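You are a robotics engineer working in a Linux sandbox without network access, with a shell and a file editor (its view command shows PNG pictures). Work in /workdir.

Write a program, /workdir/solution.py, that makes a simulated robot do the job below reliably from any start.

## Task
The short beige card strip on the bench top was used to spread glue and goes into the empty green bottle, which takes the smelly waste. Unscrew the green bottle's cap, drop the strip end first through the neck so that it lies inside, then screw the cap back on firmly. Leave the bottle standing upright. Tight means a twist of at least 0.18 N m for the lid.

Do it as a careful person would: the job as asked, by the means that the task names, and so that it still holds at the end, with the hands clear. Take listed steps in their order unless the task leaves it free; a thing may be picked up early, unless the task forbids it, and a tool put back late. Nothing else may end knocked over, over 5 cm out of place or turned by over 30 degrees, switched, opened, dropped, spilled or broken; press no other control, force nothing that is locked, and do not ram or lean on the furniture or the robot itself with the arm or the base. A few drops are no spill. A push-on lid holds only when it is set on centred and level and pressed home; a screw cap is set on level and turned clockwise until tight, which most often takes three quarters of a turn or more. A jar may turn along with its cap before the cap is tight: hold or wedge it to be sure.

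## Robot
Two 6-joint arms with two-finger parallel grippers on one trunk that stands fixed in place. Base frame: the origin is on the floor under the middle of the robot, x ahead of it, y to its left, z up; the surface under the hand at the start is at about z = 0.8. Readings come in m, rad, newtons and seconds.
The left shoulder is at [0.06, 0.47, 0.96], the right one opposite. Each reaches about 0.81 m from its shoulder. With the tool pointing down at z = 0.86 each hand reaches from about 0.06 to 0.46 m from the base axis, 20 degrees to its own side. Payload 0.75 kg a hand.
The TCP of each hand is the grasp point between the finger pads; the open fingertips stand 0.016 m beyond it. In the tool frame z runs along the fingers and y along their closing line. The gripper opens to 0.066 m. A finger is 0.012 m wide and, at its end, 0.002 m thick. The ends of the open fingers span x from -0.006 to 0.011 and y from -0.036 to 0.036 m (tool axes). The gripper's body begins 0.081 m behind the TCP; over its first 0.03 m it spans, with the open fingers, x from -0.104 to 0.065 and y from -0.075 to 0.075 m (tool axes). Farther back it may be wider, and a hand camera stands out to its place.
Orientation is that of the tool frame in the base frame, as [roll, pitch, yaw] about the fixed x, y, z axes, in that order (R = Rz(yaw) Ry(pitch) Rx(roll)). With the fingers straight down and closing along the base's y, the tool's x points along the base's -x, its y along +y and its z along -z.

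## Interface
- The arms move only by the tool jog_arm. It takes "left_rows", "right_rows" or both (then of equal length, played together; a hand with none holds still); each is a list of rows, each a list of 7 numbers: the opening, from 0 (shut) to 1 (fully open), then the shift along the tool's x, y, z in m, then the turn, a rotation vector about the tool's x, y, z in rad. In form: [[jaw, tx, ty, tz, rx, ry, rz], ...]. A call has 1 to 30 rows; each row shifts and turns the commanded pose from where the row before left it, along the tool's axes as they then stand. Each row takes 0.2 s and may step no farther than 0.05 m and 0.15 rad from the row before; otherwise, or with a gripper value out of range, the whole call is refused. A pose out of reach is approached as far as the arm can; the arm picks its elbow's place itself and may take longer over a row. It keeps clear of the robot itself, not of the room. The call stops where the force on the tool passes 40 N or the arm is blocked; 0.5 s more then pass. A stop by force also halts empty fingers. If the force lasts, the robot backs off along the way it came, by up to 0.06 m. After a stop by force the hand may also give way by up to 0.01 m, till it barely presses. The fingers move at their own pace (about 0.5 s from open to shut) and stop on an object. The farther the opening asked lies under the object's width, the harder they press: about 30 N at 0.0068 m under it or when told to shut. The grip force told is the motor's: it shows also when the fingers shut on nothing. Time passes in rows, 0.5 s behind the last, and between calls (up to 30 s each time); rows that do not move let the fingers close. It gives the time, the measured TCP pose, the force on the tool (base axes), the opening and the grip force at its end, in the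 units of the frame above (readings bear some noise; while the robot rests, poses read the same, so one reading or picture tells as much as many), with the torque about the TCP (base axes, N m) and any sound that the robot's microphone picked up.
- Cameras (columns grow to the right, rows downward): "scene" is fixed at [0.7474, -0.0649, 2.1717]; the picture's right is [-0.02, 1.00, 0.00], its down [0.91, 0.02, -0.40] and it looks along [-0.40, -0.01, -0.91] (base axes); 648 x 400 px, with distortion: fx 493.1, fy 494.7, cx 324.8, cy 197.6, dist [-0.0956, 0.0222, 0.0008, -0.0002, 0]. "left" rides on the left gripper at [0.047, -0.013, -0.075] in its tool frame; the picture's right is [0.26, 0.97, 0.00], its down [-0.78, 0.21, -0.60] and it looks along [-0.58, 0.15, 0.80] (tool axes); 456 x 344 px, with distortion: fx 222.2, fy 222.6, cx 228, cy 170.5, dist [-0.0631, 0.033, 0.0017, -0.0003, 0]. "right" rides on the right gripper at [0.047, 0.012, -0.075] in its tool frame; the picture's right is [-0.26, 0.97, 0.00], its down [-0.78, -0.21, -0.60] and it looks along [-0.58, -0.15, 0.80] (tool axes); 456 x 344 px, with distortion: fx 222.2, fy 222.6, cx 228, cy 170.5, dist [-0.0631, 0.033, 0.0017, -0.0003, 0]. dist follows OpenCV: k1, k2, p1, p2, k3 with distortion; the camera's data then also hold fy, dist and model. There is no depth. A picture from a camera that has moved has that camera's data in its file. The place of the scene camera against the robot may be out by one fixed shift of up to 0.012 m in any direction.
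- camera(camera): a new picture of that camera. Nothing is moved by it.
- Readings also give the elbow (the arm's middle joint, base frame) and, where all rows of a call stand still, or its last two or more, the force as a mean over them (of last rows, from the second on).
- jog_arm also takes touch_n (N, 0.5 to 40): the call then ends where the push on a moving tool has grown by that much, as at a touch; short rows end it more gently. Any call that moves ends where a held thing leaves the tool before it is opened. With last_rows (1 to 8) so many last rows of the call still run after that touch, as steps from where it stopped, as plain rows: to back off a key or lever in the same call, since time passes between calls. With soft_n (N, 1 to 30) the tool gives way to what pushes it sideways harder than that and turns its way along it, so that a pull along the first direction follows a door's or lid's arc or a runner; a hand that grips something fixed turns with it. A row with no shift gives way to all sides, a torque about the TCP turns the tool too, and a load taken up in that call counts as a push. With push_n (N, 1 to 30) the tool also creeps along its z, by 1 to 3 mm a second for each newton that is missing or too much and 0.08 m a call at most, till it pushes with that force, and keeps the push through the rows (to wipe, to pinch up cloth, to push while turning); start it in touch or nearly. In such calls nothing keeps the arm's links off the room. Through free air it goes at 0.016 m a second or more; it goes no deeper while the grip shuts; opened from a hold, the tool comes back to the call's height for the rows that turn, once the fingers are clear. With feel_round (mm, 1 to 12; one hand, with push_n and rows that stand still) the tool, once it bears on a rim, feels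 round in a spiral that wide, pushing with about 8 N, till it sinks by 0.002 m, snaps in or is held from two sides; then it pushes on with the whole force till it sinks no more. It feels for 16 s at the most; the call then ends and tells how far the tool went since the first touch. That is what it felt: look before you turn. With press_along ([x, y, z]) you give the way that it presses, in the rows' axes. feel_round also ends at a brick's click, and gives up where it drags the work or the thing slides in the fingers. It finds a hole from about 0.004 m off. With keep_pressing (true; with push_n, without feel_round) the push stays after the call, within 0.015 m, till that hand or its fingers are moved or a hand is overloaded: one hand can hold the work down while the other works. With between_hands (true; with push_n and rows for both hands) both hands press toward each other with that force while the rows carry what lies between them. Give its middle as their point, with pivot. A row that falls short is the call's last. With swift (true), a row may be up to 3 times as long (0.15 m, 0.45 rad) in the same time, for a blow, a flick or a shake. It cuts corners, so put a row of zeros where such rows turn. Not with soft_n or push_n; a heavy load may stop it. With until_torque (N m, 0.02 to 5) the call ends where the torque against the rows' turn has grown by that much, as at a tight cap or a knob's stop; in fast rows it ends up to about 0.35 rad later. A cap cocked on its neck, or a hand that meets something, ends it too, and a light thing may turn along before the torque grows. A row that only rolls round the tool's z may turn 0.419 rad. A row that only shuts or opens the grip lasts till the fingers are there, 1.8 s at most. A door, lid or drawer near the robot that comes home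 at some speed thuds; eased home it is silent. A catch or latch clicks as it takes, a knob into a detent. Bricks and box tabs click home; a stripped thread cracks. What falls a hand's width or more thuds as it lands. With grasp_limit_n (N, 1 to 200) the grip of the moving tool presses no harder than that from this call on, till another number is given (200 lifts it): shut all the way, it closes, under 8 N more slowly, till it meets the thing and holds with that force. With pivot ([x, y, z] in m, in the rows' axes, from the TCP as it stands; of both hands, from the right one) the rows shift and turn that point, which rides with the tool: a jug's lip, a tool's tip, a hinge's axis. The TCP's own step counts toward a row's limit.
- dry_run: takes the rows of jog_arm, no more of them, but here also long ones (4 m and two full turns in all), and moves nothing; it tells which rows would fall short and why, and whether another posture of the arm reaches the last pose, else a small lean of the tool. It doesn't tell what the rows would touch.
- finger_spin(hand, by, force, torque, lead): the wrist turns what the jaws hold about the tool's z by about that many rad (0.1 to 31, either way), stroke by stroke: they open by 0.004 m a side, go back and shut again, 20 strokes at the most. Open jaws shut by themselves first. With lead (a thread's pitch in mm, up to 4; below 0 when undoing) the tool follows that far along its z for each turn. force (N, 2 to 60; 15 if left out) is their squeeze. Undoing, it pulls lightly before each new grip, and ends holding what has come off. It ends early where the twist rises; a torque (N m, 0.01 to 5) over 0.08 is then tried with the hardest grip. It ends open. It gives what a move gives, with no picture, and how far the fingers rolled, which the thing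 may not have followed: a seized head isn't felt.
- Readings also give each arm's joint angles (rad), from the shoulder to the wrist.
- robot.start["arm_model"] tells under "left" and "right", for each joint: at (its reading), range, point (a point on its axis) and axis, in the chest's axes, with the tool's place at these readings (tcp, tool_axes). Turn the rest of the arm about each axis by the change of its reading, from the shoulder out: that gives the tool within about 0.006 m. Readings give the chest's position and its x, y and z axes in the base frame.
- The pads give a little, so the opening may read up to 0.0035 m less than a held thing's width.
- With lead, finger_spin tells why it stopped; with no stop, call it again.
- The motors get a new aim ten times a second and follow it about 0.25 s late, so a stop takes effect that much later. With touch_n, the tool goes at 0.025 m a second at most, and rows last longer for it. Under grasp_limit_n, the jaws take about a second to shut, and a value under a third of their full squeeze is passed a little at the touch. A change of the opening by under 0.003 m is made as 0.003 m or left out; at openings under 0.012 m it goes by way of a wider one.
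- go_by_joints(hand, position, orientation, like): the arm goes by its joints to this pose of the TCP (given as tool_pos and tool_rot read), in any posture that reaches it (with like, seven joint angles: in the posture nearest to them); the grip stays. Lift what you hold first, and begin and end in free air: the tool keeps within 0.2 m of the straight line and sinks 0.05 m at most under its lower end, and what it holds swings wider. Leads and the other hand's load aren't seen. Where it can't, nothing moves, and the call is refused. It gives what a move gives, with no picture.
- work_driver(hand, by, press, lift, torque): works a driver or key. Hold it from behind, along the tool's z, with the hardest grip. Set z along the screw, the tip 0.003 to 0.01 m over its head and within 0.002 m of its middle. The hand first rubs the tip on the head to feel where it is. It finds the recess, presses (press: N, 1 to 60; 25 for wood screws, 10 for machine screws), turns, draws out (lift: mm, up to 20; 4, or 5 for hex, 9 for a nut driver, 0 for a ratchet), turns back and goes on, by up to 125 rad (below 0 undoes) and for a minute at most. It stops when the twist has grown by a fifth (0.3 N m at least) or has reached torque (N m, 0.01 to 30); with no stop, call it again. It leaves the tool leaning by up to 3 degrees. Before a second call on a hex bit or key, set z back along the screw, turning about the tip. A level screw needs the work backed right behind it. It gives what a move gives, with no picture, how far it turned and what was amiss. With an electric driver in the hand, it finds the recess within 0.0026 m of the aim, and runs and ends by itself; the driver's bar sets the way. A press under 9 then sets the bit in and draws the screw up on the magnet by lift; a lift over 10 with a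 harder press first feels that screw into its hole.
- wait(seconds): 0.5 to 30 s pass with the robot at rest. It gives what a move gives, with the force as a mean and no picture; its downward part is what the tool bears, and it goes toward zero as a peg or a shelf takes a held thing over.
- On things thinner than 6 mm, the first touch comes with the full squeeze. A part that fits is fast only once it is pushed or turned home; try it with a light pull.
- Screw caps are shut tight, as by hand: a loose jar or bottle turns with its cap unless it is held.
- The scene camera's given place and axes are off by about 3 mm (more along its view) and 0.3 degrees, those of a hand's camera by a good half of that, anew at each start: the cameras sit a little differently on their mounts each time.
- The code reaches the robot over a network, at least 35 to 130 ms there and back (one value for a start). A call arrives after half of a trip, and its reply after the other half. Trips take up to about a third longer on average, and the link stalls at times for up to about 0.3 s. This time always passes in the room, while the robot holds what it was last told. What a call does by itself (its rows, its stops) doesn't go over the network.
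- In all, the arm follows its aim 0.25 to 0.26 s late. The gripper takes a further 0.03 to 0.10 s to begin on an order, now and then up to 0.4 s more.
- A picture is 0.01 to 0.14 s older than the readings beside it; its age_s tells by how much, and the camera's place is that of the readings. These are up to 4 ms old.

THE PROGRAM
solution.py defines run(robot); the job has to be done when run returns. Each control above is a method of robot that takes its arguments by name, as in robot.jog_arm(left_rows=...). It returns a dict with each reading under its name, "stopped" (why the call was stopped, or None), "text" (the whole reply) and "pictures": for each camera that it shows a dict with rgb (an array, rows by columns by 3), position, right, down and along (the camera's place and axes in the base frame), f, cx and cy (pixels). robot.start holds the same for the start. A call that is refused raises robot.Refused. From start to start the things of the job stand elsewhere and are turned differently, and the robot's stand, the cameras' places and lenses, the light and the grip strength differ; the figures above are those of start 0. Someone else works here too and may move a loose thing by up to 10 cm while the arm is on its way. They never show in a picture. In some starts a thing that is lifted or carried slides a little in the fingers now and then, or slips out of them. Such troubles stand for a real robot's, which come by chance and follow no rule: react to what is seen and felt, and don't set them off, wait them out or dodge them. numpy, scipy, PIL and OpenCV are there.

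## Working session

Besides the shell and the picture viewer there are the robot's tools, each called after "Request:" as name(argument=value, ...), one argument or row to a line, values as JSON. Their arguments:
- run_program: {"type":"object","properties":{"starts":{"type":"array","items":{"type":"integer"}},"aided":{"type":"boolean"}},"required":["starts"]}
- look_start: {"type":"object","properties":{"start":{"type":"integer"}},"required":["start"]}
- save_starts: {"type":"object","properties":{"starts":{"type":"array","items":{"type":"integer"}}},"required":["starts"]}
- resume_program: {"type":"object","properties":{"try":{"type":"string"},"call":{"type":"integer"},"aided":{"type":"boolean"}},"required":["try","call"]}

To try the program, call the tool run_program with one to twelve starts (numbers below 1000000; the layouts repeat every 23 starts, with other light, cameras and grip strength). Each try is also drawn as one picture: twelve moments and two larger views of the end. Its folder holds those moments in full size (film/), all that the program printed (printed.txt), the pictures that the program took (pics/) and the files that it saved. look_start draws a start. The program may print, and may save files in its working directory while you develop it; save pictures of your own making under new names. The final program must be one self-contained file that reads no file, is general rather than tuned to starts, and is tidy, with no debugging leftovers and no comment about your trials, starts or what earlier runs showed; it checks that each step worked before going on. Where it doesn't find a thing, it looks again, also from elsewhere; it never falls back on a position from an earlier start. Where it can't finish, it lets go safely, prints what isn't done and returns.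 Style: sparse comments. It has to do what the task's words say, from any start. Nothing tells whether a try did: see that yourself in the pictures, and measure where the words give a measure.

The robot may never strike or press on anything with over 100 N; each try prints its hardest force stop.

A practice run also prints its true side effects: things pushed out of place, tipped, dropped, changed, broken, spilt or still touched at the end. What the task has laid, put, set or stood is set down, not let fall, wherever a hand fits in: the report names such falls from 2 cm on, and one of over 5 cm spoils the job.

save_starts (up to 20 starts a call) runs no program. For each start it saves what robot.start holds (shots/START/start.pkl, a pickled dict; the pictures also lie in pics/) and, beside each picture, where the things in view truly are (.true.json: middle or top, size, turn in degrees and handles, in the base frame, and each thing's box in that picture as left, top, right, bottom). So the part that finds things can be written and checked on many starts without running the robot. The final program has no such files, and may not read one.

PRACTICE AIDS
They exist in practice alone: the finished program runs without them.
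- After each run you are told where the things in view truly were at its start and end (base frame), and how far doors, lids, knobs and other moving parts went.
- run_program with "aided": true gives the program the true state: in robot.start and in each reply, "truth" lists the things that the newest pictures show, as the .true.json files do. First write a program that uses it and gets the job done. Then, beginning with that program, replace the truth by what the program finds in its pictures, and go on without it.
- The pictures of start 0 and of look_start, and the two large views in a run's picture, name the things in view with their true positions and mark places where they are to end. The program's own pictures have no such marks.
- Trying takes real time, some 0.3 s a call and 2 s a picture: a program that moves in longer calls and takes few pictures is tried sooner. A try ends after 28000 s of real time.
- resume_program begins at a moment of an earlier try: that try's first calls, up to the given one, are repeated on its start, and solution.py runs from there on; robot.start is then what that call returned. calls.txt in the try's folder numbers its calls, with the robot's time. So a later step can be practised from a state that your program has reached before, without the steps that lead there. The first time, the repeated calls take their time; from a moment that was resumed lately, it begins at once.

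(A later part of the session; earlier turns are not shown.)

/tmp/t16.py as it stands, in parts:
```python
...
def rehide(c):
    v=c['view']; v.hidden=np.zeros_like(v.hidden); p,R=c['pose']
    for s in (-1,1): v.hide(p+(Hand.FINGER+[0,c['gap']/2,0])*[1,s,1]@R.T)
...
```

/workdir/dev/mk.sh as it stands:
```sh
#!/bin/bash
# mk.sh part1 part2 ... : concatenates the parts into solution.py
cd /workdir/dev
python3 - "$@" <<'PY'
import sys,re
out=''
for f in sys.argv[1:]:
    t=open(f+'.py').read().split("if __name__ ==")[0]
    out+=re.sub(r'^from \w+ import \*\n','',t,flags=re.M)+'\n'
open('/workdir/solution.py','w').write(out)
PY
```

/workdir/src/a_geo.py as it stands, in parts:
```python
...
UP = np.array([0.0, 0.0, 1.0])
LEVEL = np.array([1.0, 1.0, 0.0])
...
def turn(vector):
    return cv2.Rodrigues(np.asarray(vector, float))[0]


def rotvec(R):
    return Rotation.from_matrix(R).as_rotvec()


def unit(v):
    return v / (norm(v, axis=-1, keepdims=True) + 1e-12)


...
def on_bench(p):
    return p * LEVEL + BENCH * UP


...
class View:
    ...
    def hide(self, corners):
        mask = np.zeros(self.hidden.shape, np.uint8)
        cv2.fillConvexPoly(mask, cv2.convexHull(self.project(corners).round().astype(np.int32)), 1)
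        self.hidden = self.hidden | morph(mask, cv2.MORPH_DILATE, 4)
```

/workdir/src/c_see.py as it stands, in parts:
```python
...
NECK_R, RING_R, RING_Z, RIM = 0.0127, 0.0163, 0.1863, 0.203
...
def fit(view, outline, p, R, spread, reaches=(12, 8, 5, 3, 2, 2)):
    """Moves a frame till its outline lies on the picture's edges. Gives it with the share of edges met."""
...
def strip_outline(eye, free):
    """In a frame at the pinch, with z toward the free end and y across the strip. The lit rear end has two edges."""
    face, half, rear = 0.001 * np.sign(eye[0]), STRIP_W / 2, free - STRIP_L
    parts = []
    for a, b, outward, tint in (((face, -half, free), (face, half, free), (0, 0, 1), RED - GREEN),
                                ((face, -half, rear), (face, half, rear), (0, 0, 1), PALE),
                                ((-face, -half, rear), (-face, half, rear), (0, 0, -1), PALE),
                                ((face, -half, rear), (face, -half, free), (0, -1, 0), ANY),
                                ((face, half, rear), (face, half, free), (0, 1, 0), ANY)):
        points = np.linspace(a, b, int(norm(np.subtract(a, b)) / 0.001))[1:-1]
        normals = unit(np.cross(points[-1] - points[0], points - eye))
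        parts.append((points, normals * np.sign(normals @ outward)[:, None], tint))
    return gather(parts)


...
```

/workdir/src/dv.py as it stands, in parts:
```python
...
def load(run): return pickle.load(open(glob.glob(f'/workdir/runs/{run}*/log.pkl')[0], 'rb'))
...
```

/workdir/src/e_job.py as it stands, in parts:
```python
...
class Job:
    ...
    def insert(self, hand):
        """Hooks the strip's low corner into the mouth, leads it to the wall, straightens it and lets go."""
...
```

View /tmp/m.png

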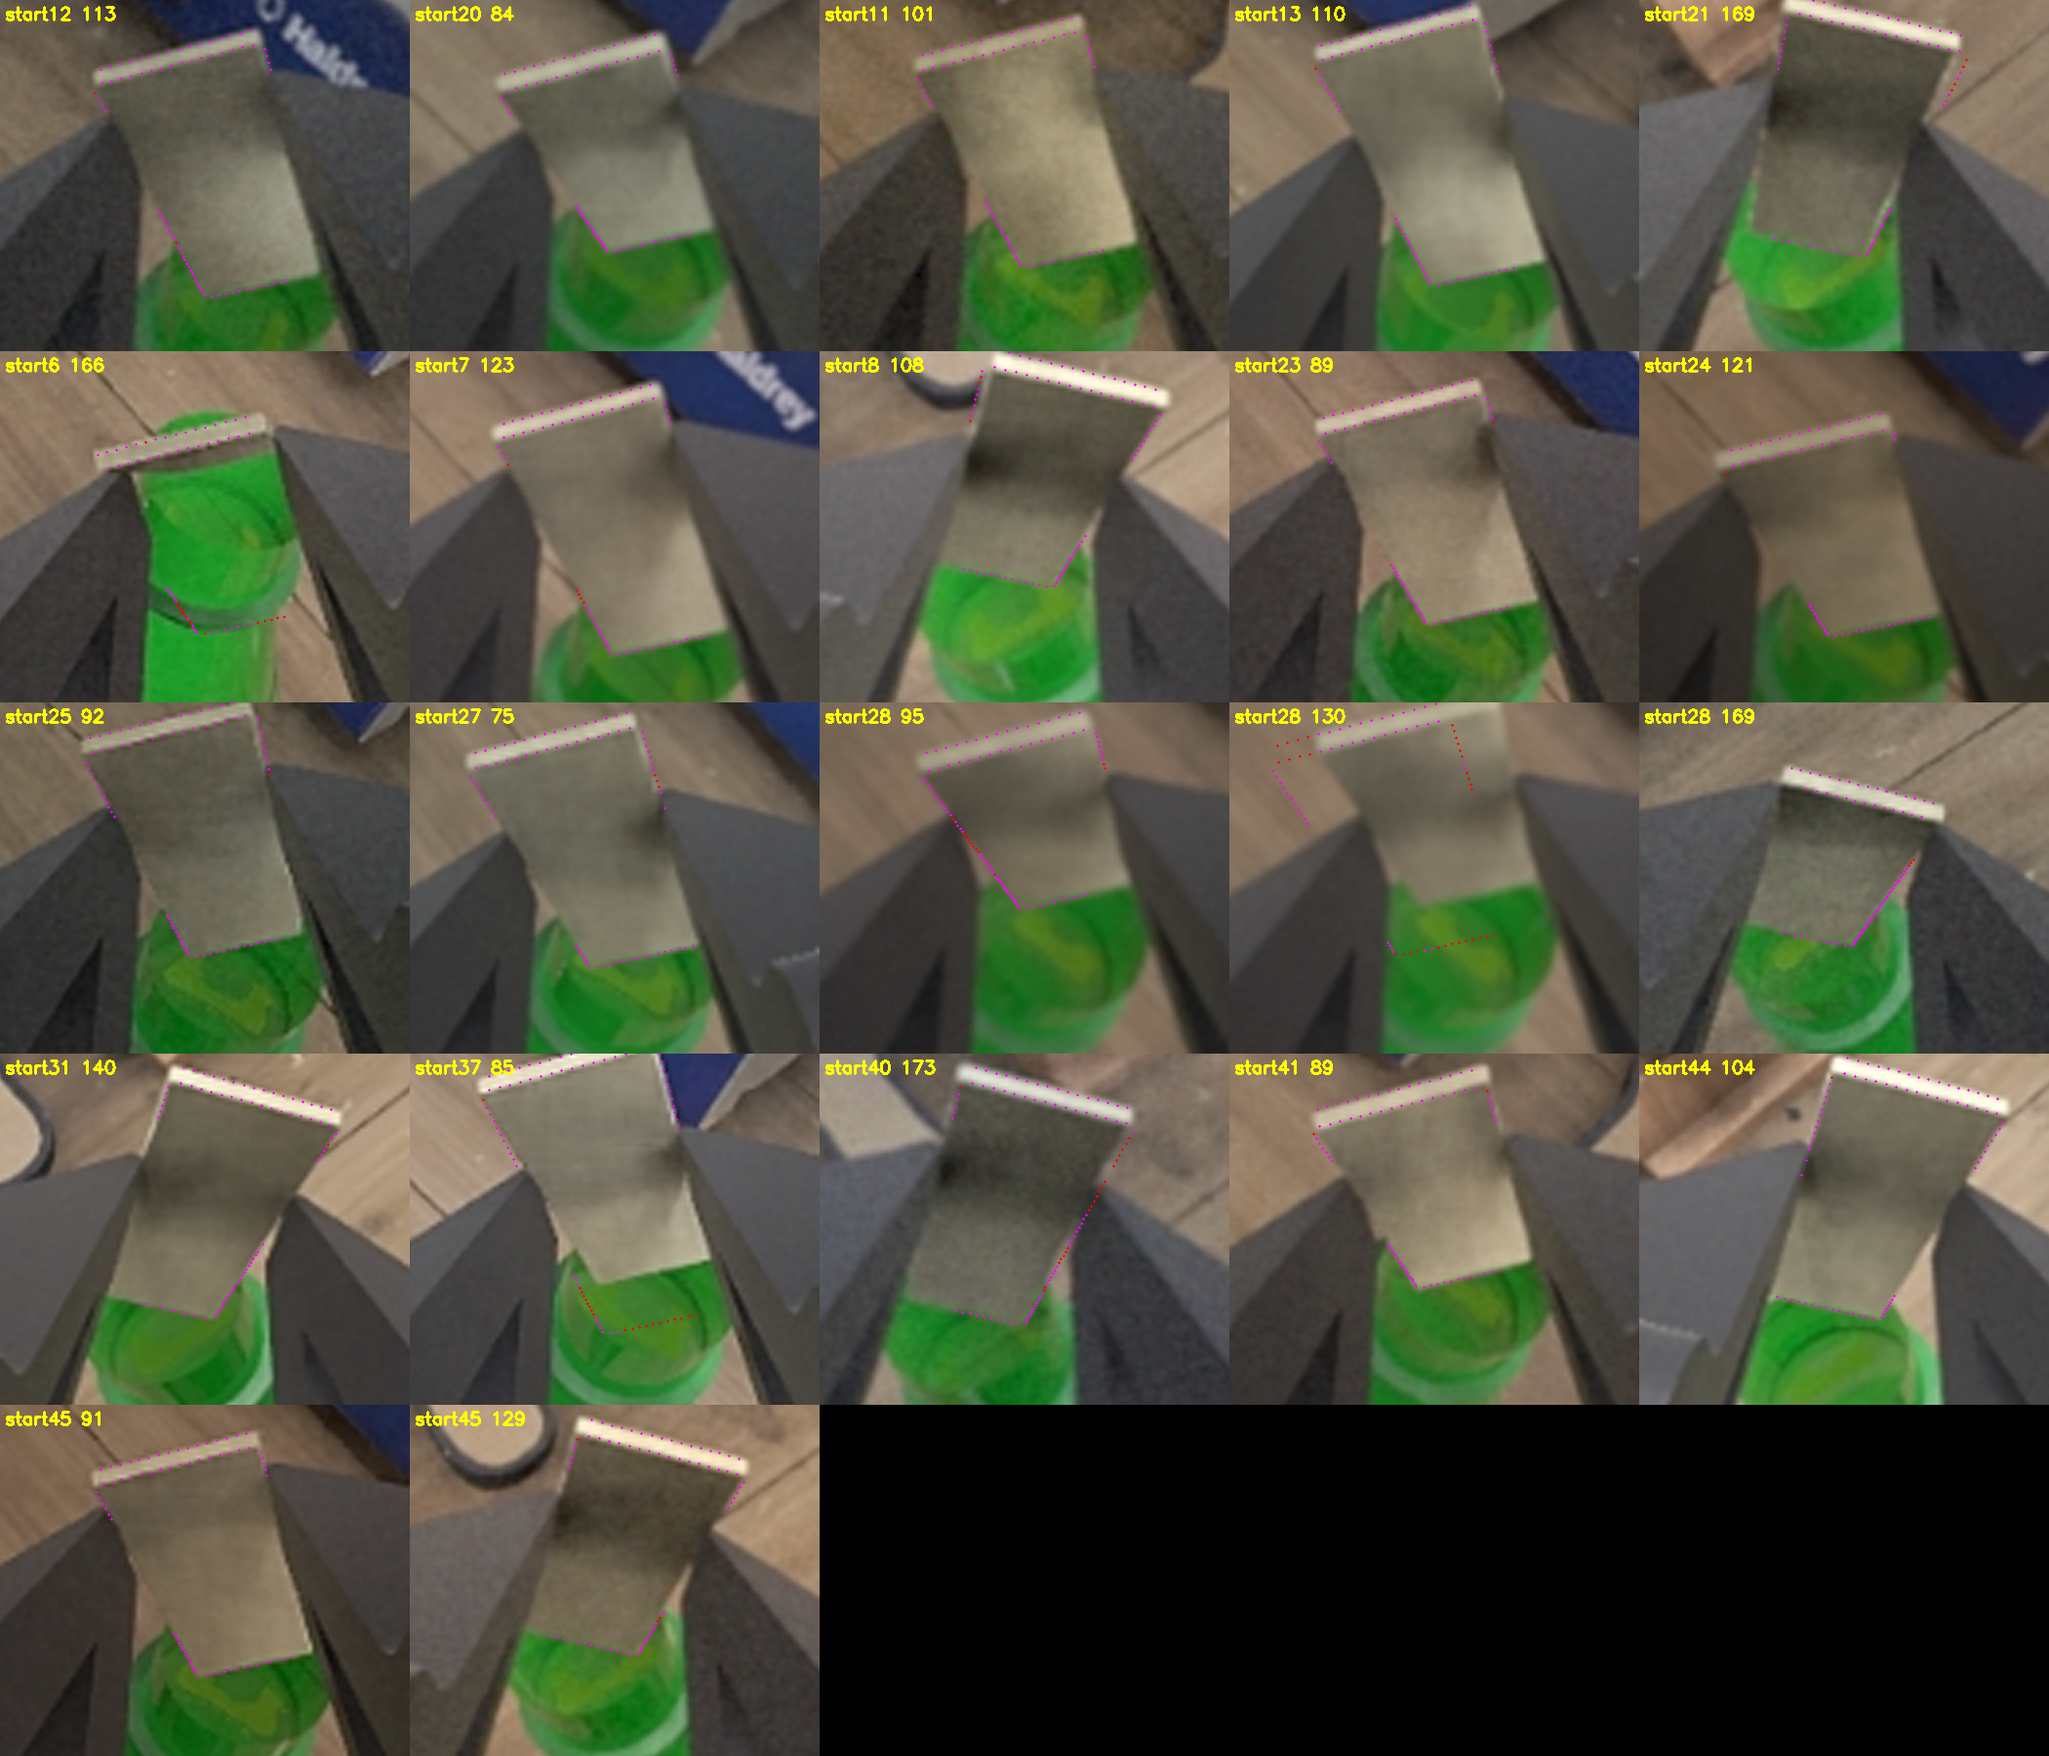

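```bash
cd /workdir/src; sed -i 's/(0, 0, 1), RED - GREEN),/(0, 0, 1), (RED - GREEN) \/ 4),/' c_see.py; cat > /tmp/t17.py <<'E'
import sys,time; sys.path.insert(0,'/workdir/src'); sys.path.insert(0,'/tmp')
from dv import *
from e_job import *
from t16 import C,rehide
def sfit(c,spread=[0.002,0.002,0.004,0.02,0.1]):
    rehide(c); v=c['view']; p,R=c['pose']; L=c['load']; fits=[]
    for dy,dz,pitch in product((-0.0015,0.0015),(-0.008,-0.004,0,0.004,0.008),(-0.15,0,0.15,0.3,0.45)):
        f=fit(v,L.outline,p+R@(L.p+L.R@[0,dy,dz]),R@turn([0,pitch,0])@L.R,spread,(7,4,3,2,2)); fits.append((*f,v.dbg))
    o,A,q,v.dbg=max(fits,key=lambda f:f[2]); return o,A,q,sum(f[2]>q-0.05 for f in fits)
G=[]; cur=[]
for c in C:
    p,R=c['pose']
    if c['mouth'] is None or p[2]<1.0 or not c['true']: continue
    if cur and (cur[-1]['run']!=c['run'] or c['i']-cur[-1]['i']>12): G.append(cur); cur=[]
    cur.append(c)
G.append(cur)
G=[g for g in G if len(g)>=4]
for g in G:
    c=g[3]; p,R=c['pose']; L=c['load']; t=time.time(); o,A,q,n=sfit(c)
    print(c['run'],c['i'],(L.R.T@(R.T@(o-p)-L.p)*1e3).round(1),np.degrees(rotvec((R@L.R).T@A)).round(1),'tilt',c['true']['tilt'],round(q,2),n,'%.1fs'%(time.time()-t))
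    for d in g: d['held']=R.T@(o-p),R.T@A
pickle.dump(G,open('/tmp/groups.pkl','wb'))
E
python3 /tmp/t17.py
cat > /tmp/t18.py <<'E'
import sys,time; sys.path.insert(0,'/workdir/src'); sys.path.insert(0,'/tmp')
from dv import *
from e_job import *
from t16 import rehide
G=[g for g in pickle.load(open('/tmp/groups.pkl','rb')) if g[0]['run']!='027_start6']
logs={}
def T(c,name):
    if c['run'] not in logs: logs.clear(); logs[c['run']]=pickle.load(open(f"/workdir/runs/{c['run']}/log.pkl",'rb'))
    return next(t for t in logs[c['run']][c['i']][2]['truth'] if t['name']==name)
for g in G:
    for c in g[:3]: c['b']=T(c,'thinner bottle')
for zs in (0.002,0.01):
  E=[]
  for g in G:
    c=g[2]; p,R=c['pose']; L=c['load']; o,A=c['held']
    ref=p+R@(o+A@(L.tip-0.025*UP))-np.array(c['true']['centre'])+np.r_[c['b']['centre'][:2],1.003]
    ahead=unit(R[:,2]*LEVEL); across=np.cross(ahead,UP); row=[]; txt=''
    for c in g[:3]:
        rehide(c); p,R=c['pose']; v=c['view']; v.hide(p+(o+L.corners@A.T)@R.T)
        f,B,q=fit(v,partial(bottle_outline,capped=False),on_bench(c['mouth']),np.eye(3),[0.02,0.02,zs,0.01,0.01])
        e=f+RIM*B[:,2]-ref; e=np.array([e@across,e@ahead,e[2]])*1e3; row.append(e); txt+=' | %5.1f %5.1f %5.1f q%.2f n%d'%(*e,q,len(v.dbg['uv']))
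    E.append(row); print(c['run'].ljust(12),txt)
  print(zs,'mean',np.mean(E,0).round(1).tolist(),'sd',np.std(E,0).round(1).tolist())
E
python3 /tmp/t18.py
```

```text
026_start12 113 [-0.3  1.4  1.4] [ 0.   2.6 -0. ] tilt 92 0.97 13 0.8s
026_start20 84 [0.  0.4 0.4] [-0.5  6.2  0. ] tilt 95 1.0 16 0.8s
027_start11 101 [ 0.5  1.5 -1.8] [ 0.3  0.4 -0. ] tilt 90 1.0 13 0.8s
027_start13 110 [ 1.4  0.5 -2.5] [-0.3  2.1 -0. ] tilt 90 0.99 11 0.8s
027_start21 169 [-0.  -1.3 -1.8] [-2.  2. -0.] tilt 90 0.94 5 0.8s
027_start6 166 [0.6 2.5 1.2] [ 0.1 21.  -0. ] tilt 119 0.8 3 0.8s
027_start7 123 [-1.  -0.1  0.6] [-0.5  1.9 -0. ] tilt 91 0.93 12 0.8s
027_start8 108 [ 1.1 -0.5 -4.1] [-1.  6. -0.] tilt 96 0.98 13 0.8s
033_start23 89 [ 0.4  0.7 -1.1] [0.2 0.6 0. ] tilt 90 0.99 10 0.8s
033_start24 121 [-1.2 -1.5  4.6] [0.9 2.6 0. ] tilt 93 0.98 7 0.7s
033_start25 92 [ 2.7  1.  -4.1] [1.2 1.2 0. ] tilt 91 0.99 8 0.6s
033_start27 75 [ 0.6 -1.7 -2.9] [ 0.   0.6 -0. ] tilt 90 0.96 9 0.7s
033_start28 95 [ 1.8  2.8 -4.1] [-0.4  4.4  0.1] tilt 93 0.9 5 0.6s
033_start28 130 [ 2.2  3.3 -7.3] [0.7 3.  0. ] tilt 93 0.83 2 0.8s
033_start28 169 [ 1.8 -1.3  6. ] [-0.7  1.9  0. ] tilt 88 0.97 13 0.7s
033_start31 140 [ 1.3 -0.1  3.3] [ 2.   0.1 -0. ] tilt 90 0.99 6 0.7s
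033_start37 85 [ 1.9  0.9 -7.7] [-0.3  4.8  0. ] tilt 93 0.96 5 0.6s
033_start40 173 [ 2.4 -2.5  1.5] [-0.1  5.4  0. ] tilt 96 0.86 1 0.7s
033_start41 89 [1.7 0.5 0.3] [ 0.8 -0.5 -0. ] tilt 89 0.99 7 0.6s
033_start44 104 [ 1.4  2.6 -4.2] [ 0.  -0.1 -0. ] tilt 90 0.99 4 0.6s
033_start45 91 [ 1.3 -0.3 -0.2] [ 0.6  0.3 -0. ] tilt 90 0.99 10 0.6s
033_start45 129 [-0.3 -0.5 -3.9] [-0.8  4.3  0.1] tilt 93 0.96 12 0.6s
026_start12   |   0.4   1.1   0.7 q0.96 n78 |   0.1   2.3  -0.1 q0.96 n56 |   0.1   1.8  -0.2 q0.84 n85
026_start20   |   0.4  -1.2  -0.1 q0.96 n129 |   0.0   0.0  -0.7 q0.94 n83 |   0.5   0.8  -1.8 q0.75 n71
027_start11   |  -0.2  -0.1   0.1 q0.93 n115 |  -0.3   1.9  -1.3 q0.95 n76 |   0.7   1.2  -2.1 q0.84 n73
027_start13   |  -1.0   2.6  -2.0 q0.99 n70 |  -0.6   2.0  -1.2 q0.98 n55 |   0.3   1.8  -1.4 q0.87 n84
027_start21   |  -0.1   2.9  -1.7 q0.97 n134 |  -0.4   2.6  -1.7 q0.95 n66 |  -1.9   3.7  -3.4 q0.88 n69
027_start7    |  -0.9   1.4   0.1 q0.97 n70 |  -1.0   1.3   0.1 q1.00 n44 |  -0.3   0.1  -0.0 q0.81 n85
027_start8    |   0.7  50.6  -2.4 q0.11 n169 |   0.1   2.0  -1.1 q1.00 n59 |  -1.4   1.7  -2.4 q0.88 n77
033_start23   |  85.5  48.1  -3.8 q0.05 n113 |   0.3   1.4  -2.0 q0.89 n79 |   0.8   1.7  -3.4 q0.75 n65
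033_start24   |   0.6  -3.1   2.3 q0.93 n107 |   0.6  -2.7   2.7 q0.91 n81 |   0.0  -2.1   1.7 q0.73 n59
033_start25   |   0.4   2.0  -1.0 q0.91 n104 |  -0.1   3.9  -2.8 q0.95 n63 |   1.2   2.7  -3.2 q0.71 n80
033_start27   |   0.5  -1.3   0.7 q0.97 n92 |   0.6  -1.5   1.3 q0.79 n57 |   0.1  -0.9   1.3 q0.75 n61
033_start28   |  -2.0   1.6  -1.6 q0.87 n151 |  -1.5   1.8  -1.6 q0.90 n91 |  -0.4   2.2  -3.1 q0.67 n66
033_start28   |  -1.2   1.2   0.3 q0.88 n138 |  -1.1   1.9  -0.3 q0.88 n91 |   0.0   2.1  -1.7 q0.69 n62
033_start28   |   0.7  -0.3   1.6 q0.94 n161 |   0.7  -0.9   1.8 q0.90 n123 |  -1.0   1.0  -1.5 q0.76 n55
033_start31   |  -1.0  -1.7   3.8 q0.94 n109 |   0.2  -0.5   3.7 q0.93 n73 |   0.8  -0.4   1.9 q0.79 n66
033_start37   | 112.9  38.6  -3.9 q0.10 n119 |  -0.3   5.0  -2.6 q0.98 n58 |   1.3   3.8  -3.2 q0.76 n89
033_start40   |   0.9  -1.3   3.1 q0.84 n80 |   0.9  -2.5   3.5 q0.87 n76 |  -0.1  -1.8   2.6 q0.76 n89
033_start41   |  -0.4  -1.7   4.0 q0.95 n145 |  -0.2  -0.8   3.7 q0.91 n96 |   0.3   0.3   1.8 q0.61 n49
033_start44   |  -0.1   0.2   2.5 q0.90 n94 |   0.3  -0.2   2.3 q0.96 n49 |   0.0   0.3   1.2 q0.74 n62
033_start45   | 108.9 109.3  -3.7 q0.08 n171 |  -0.4   2.8  -1.4 q0.85 n72 |   2.2   1.7  -3.1 q0.73 n67
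033_start45   |   0.3   1.3  -1.5 q0.96 n132 |   0.4   2.0  -1.7 q0.93 n72 |  -1.4   2.9  -3.9 q0.84 n76
0.002 mean [[14.5, 11.9, -0.1], [-0.1, 1.0, 0.0], [0.1, 1.2, -1.1]] sd [[36.2, 27.1, 2.4], [0.6, 2.0, 2.1], [0.9, 1.6, 2.1]]
026_start12   |   0.4  -1.0   2.3 q0.94 n78 |   0.1   1.6   0.5 q0.97 n58 |  -0.6   0.7   1.9 q0.84 n85
026_start20   |   0.4  -1.9   0.4 q0.96 n129 |   0.0  -0.5  -0.2 q0.94 n83 |   0.9   1.5  -3.3 q0.76 n71
027_start11   |  -0.2  -1.8   1.5 q0.93 n115 |  -0.3   0.4  -0.1 q0.96 n77 |   0.6   1.0  -1.7 q0.83 n72
027_start13   |  -1.0   3.1  -2.3 q0.99 n70 |  -0.6   1.6  -0.9 q0.98 n55 |   0.3   1.8  -1.4 q0.87 n84
027_start21   |  -0.2   1.8  -0.9 q0.97 n134 |  -0.6  -1.7   2.0 q0.96 n68 |  -2.5   4.6  -5.4 q0.87 n69
027_start7    |  -0.9   1.1   0.3 q0.97 n70 |  -1.0   1.1   0.2 q1.00 n44 |  -0.3   0.1  -0.0 q0.81 n85
027_start8    |   2.1  53.2  -7.1 q0.13 n172 |   0.1  -1.9   2.5 q1.00 n56 |  -1.3   1.7  -2.2 q0.88 n77
033_start23   |  85.1  47.6  -3.2 q0.06 n113 |   0.3  -0.4  -0.5 q0.90 n78 |   0.1   0.7  -0.7 q0.77 n64
033_start24   |   0.6  -3.3   2.5 q0.93 n107 |   0.6  -3.1   3.0 q0.91 n81 |   0.4  -1.5   0.3 q0.70 n60
033_start25   |   0.6  -0.9   1.3 q0.89 n101 |   0.0   2.4  -1.3 q0.95 n63 |  -0.1   0.4   1.0 q0.80 n74
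033_start27   |   0.4  -0.5   0.0 q0.97 n94 |   0.6  -0.7   0.6 q0.81 n57 |   0.6   0.1  -0.7 q0.76 n62
033_start28   |  -1.9  -0.2   0.1 q0.89 n149 |  -1.5   0.0   0.2 q0.91 n92 |  -1.6   0.4   0.8 q0.72 n64
033_start28   |  -1.1  -0.4   1.8 q0.88 n137 |  -1.0   0.1   1.4 q0.90 n90 |  -1.1   0.4   2.1 q0.70 n60
033_start28   |   0.6  -1.1   2.5 q0.94 n161 |   0.7  -1.8   2.9 q0.89 n122 |  -1.0   1.0  -1.5 q0.76 n55
033_start31   |  -1.0  -2.5   4.4 q0.93 n109 |   0.1  -2.8   5.6 q0.93 n74 |  -0.3   1.5  -1.8 q0.73 n67
033_start37   | 113.7  42.4  -9.5 q0.10 n118 |  -0.2   2.2  -0.3 q0.97 n60 |  -0.1   1.4   1.1 q0.82 n88
033_start40   |   0.9  -5.2   5.8 q0.83 n82 |   0.8  -5.0   5.4 q0.87 n75 |   0.0  -2.0   3.0 q0.75 n89
033_start41   |  -0.4  -2.8   5.1 q0.94 n145 |  -0.2  -2.0   4.9 q0.92 n95 |   1.0   1.3  -0.8 q0.63 n51
033_start44   |  -0.1  -0.6   3.2 q0.89 n94 |   0.2  -2.8   4.6 q0.94 n49 |  -0.8   1.4  -1.4 q0.76 n62
033_start45   | 108.4 107.2  -0.9 q0.08 n173 |  -0.2  -2.3   3.0 q0.88 n74 |   1.5   0.5  -0.7 q0.73 n66
033_start45   |   0.3  -0.0  -0.4 q0.94 n131 |   0.2  -1.2   1.0 q0.93 n72 |  -1.3   2.9  -3.8 q0.84 n77
0.01 mean [[14.6, 11.2, 0.3], [-0.1, -0.8, 1.6], [-0.3, 1.0, -0.7]] sd [[36.2, 27.5, 3.6], [0.6, 1.9, 2.1], [1.0, 1.3, 2.0]]
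```

```bash
cd /workdir/src && wc -l *.py && cat mk.sh && cat a_geo.py b_bench.py
```

```text
  114 a_geo.py
  116 b_bench.py
  198 c_see.py
  259 d_hand.py
   26 dv.py
  566 e_job.py
  534 e_job_old.py
   45 x1.py
   32 x2.py
   48 x3.py
   32 x4.py
   32 x5.py
   62 x6.py
   43 z_dev.py
 2107 total
#!/bin/bash
# mk.sh main [run call] : dev build;  mk.sh main final : clean build
cd /workdir/src
python3 - "$@" <<'PY'
import sys,re
a=sys.argv[1:]; final=a[-1]=='final'
out=''
for f in ['a_geo','b_bench','c_see','d_hand']+a[0].split(',')+([] if final else ['z_dev']):
    out+=re.sub(r'^from \w+ import \*\n+','\n\n',open(f+'.py').read(),flags=re.M)
if final:
    out=re.sub(r'^.*#D\n','',out,flags=re.M)
    out=re.sub(r'\n{4,}','\n\n\n',out)
elif len(a)>2: out+='REPLAY = (%r, %s)\n'%(a[1],a[2])
open('/workdir/solution.py','w').write(out)
compile(out,'solution.py','exec')
PY
"""Puts the card strip into the green bottle and screws the cap back on."""
from collections import namedtuple
from functools import cache, partial
from itertools import product

import cv2
import numpy as np
from scipy.spatial.transform import Rotation

BENCH = 0.8
UP = np.array([0.0, 0.0, 1.0])
LEVEL = np.array([1.0, 1.0, 0.0])
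norm = np.linalg.norm


class Setback(Exception):
    """A step did not work and may be tried again."""


class Lost(Setback):
    """A thing is in none of the views."""


def turn(vector):
    return cv2.Rodrigues(np.asarray(vector, float))[0]


def rotvec(R):
    return Rotation.from_matrix(R).as_rotvec()


def unit(v):
    return v / (norm(v, axis=-1, keepdims=True) + 1e-12)


def wrap(angle):
    return (angle + np.pi) % (2 * np.pi) - np.pi


def toward(heading):
    return np.array([np.cos(heading), np.sin(heading), 0.0])


def bearing(v):
    return np.arctan2(v[1], v[0])


def apart(a, b):
    return norm((a - b)[..., :2], axis=-1)


def on_bench(p):
    return p * LEVEL + BENCH * UP


def tool_axes(heading, tilt=0.0, roll=0.0):
    """The tool leaning from straight down toward a heading, and rolled about its fingers."""
    return turn([0, 0, heading]) @ turn([0, np.pi - tilt, 0]) @ turn([0, 0, roll])


def grid(xs, ys, z=BENCH):
    return np.stack(np.meshgrid(xs, ys, [z], indexing='ij'), -1)[:, :, 0]


def blur(image, sigma):
    return cv2.GaussianBlur(image, (0, 0), sigma)


def disc(radius):
    return cv2.getStructuringElement(cv2.MORPH_ELLIPSE, (2 * radius + 1, 2 * radius + 1))


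def morph(mask, operation, radius):
    return cv2.morphologyEx(mask.astype(np.uint8), operation, disc(radius)) > 0


def sample(image, uv, how=cv2.INTER_LINEAR):
    uv = uv.astype(np.float32)
    return cv2.remap(image, uv[..., 0], uv[..., 1], how)


class View:
    """A picture with the place of its camera."""

    def __init__(self, picture):
        self.rgb = np.asarray(picture['rgb'], np.float32)
        self.p = np.array(picture['position'], float)
        axes = np.array([picture['right'], picture['down'], picture['along']], float).T
        self.R = Rotation.from_matrix(axes).as_matrix()
        self.focal = np.array([picture['f'], picture.get('fy', picture['f'])])
        self.centre = np.array([picture['cx'], picture['cy']])
        self.dist = picture.get('dist', np.zeros(5))
        self.hidden = np.zeros(self.rgb.shape[:2], bool)

    def project(self, points, p=None, R=None):
        q = (points - (self.p if p is None else p)) @ (self.R if R is None else R)
        depth = np.maximum(q[..., 2], 1e-4)
        x, y = np.clip(q[..., 0] / depth, -2, 2), np.clip(q[..., 1] / depth, -2, 2)
        k1, k2, p1, p2, k3 = self.dist
        r2 = x * x + y * y
        gain = 1 + r2 * (k1 + r2 * (k2 + r2 * k3))
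        u = x * gain + 2 * p1 * x * y + p2 * (r2 + 2 * x * x)
        v = y * gain + 2 * p2 * x * y + p1 * (r2 + 2 * y * y)
        return np.stack([u, v], -1) * self.focal + self.centre

    def shows(self, uv):
        seen = (uv > 3).all(-1) & (uv < np.array(self.hidden.shape[::-1]) - 4).all(-1)
        seen[seen] = ~self.hidden[uv[seen][:, 1].astype(int), uv[seen][:, 0].astype(int)]
        return seen

    def hide(self, corners):
        mask = np.zeros(self.hidden.shape, np.uint8)
        cv2.fillConvexPoly(mask, cv2.convexHull(self.project(corners).round().astype(np.int32)), 1)
        self.hidden = self.hidden | morph(mask, cv2.MORPH_DILATE, 4)
from a_geo import *


def wood_mask(rgb):
    f = np.log(blur(rgb, 1.2) + 2)
    red, yellow, light = f[..., 0] - f[..., 1], f[..., 1] - f[..., 2], f[..., 1]
    brown = (red > 0.06) & (red < 0.55) & (yellow > 0.05) & (yellow < 0.55) & (red + yellow > 0.2) & (light > 3.8)
    if brown.sum() < 500:
        return np.zeros(red.shape, bool)
    red, yellow, light = (v - np.median(v[brown]) for v in (red, yellow, light))
    return (np.abs(red) < 0.09) & (np.abs(yellow) < 0.13) & (light > -0.55) & (light < 0.5)


def patched(mask, radius):
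    return morph(cv2.medianBlur(mask.astype(np.uint8), 3), cv2.MORPH_CLOSE, radius)


def grain(image, mask, sigma):
    weight = mask.astype(np.float32)
    fine, coarse = (blur(image * weight, s) / (blur(weight, s) + 1e-4) for s in (sigma, 4 * sigma))
    return (fine - coarse) * weight


class Bench:
    """The free band of the bench top as the fixed camera shows it. Its grain places the hand cameras."""
    CELL, DEPTH = 0.002, 0.29

    def __init__(self, view):
        self.points = grid(np.arange(0.16, 0.8, self.CELL), np.arange(-0.6, 0.56, self.CELL))
        x, y = self.points[..., 0], self.points[..., 1]
        self.image, wood = self.flatten(view, self.layers(view), wood_mask(view.rgb), view.p, view.R, self.points)
        wood = patched(wood, 1)
        _, label, stats, _ = cv2.connectedComponentsWithStats((~wood).astype(np.uint8))
        wood |= (stats[:, 4] * self.CELL ** 2 < 0.002)[label]
        clear = cv2.morphologyEx(wood.astype(np.uint8), cv2.MORPH_OPEN, disc(20), borderValue=0) > 0
        spans = []
        for column in clear.T:
            first = column.argmax()
            length = np.argmin(np.r_[column[first:], False])
            if length * self.CELL > 0.15:
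                spans.append(x[[first, first + length - 1], 0])
        if not spans:
            raise Setback('the bench top is not in sight')
        fronts, backs = np.transpose(spans)
        self.front = np.percentile(fronts, 30)
        self.back = min(np.percentile(backs, 65), self.front + self.DEPTH)
        self.mask = morph(clear, cv2.MORPH_ERODE, 3) & (x > self.front + 0.008) & (x < self.back - 0.004)

    @staticmethod
    def layers(view):
        grey = np.log(view.rgb.mean(2) + 5)
        return grey, blur(grey, 1.2), blur(grey, 2.4)

    def flatten(self, view, layers, wood, p, R, points):
        uv = view.project(points, p, R)
        depth, distance = (points - p) @ R[:, 2], norm(points - p, axis=-1)
        pixels = view.focal[0] * self.CELL / np.maximum(depth, 1e-3)
        sharp, soft, softer = (sample(layer, uv) for layer in layers)
        a, b = np.clip(pixels / 1.5 - 1, 0, 1), np.clip(pixels / 3 - 1, 0, 1)
        image = (sharp * (1 - a) + soft * a) * (1 - b) + softer * b
        mask = sample(wood.astype(np.uint8), uv, cv2.INTER_NEAREST) > 0
        return image.astype(np.float32), mask & (depth > 0.3 * distance) & (p[2] - BENCH > 0.5 * distance)

    def locate(self, view):
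        """The camera's true place and axes with their covariance, or None."""
        layers, wood = self.layers(view), morph(patched(wood_mask(view.rgb), 3), cv2.MORPH_ERODE, 2)
        p, R = view.p, view.R
        rows, columns = np.nonzero(self.flatten(view, layers, wood, p, R, self.points)[1])
        if len(rows) < 1500:
            return None
        box = tuple(slice(max(v.min() - 30, 0), v.max() + 30) for v in (rows, columns))
        points, known, known_mask = self.points[box], self.image[box], self.mask[box]

        pad = int((0.02 + 0.2 * (p[2] - BENCH)) / self.CELL)
        padded = np.pad(np.clip(grain(known, known_mask, 1.5), -0.08, 0.08), pad)
        for angles in (np.arange(-12, 13, 2), np.arange(-2, 3)):
            matches = []
            for angle in np.radians(angles):
                turned = turn(angle * UP) @ R
                image, mask = self.flatten(view, layers, wood, p, turned, points)
                if mask.sum() < 1000:
                    return None
                seen = np.clip(grain(image, mask, 1.5), -0.08, 0.08)
                energy = cv2.matchTemplate(padded ** 2, mask.astype(np.float32), cv2.TM_CCORR).clip(1e-3)
                match = cv2.matchTemplate(padded, seen, cv2.TM_CCORR) / np.sqrt(energy * (seen ** 2).sum())
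                shift = np.r_[np.unravel_index(match.argmax(), match.shape), pad] - pad
                matches.append((match.max(), turned, shift * self.CELL, points[mask].mean(0)))
            _, R, shift, middle = max(matches, key=lambda m: m[0])
            R = turn(np.cross(unit(middle - p), unit(middle + shift - p))) @ R

        prior = np.repeat([0.015, 0.08], 3) ** -2
        for sigma in (3, 1.6, 0.9):
            for _ in range(8):
                image, mask = self.flatten(view, layers, wood, p, R, points)
                mask &= known_mask
                core = morph(mask, cv2.MORPH_ERODE, 2)
                if core.sum() < 600:
                    return None
                a, b = (grain(v, mask, sigma) for v in (known, image))
                a, b = (np.tanh(v / (4 * np.median(np.abs(v[core])) + 1e-6)) for v in (a, b))
                gx, gy = (g[core] for g in np.gradient((a + b) / 2, self.CELL))
                ray = points[core] - p
                slope = np.c_[gx, gy, -(gx * ray[:, 0] + gy * ray[:, 1]) / ray[:, 2]]
                J, residual = np.c_[slope, np.cross(ray, slope)], (b - a)[core]
                spread = 1.48 * np.median(np.abs(residual))
                weight = 1 / (spread ** 2 + residual ** 2 / 4) / (12 * sigma ** 2)
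                H = J.T @ (J * weight[:, None]) + np.diag(prior)
                moved = np.r_[p - view.p, rotvec(R @ view.R.T)]
                step = 1.3 * np.linalg.solve(H, J.T @ (weight * residual) - prior * moved)
                p, R = p + step[:3], turn(step[3:]) @ R
                if np.abs(step).max() < 1e-4:
                    break
        self.score = np.corrcoef(a[core], b[core])[0, 1]  #D
        if np.corrcoef(a[core], b[core])[0, 1] < 0.55:
            return None
        return p, R, np.linalg.inv(H)
```

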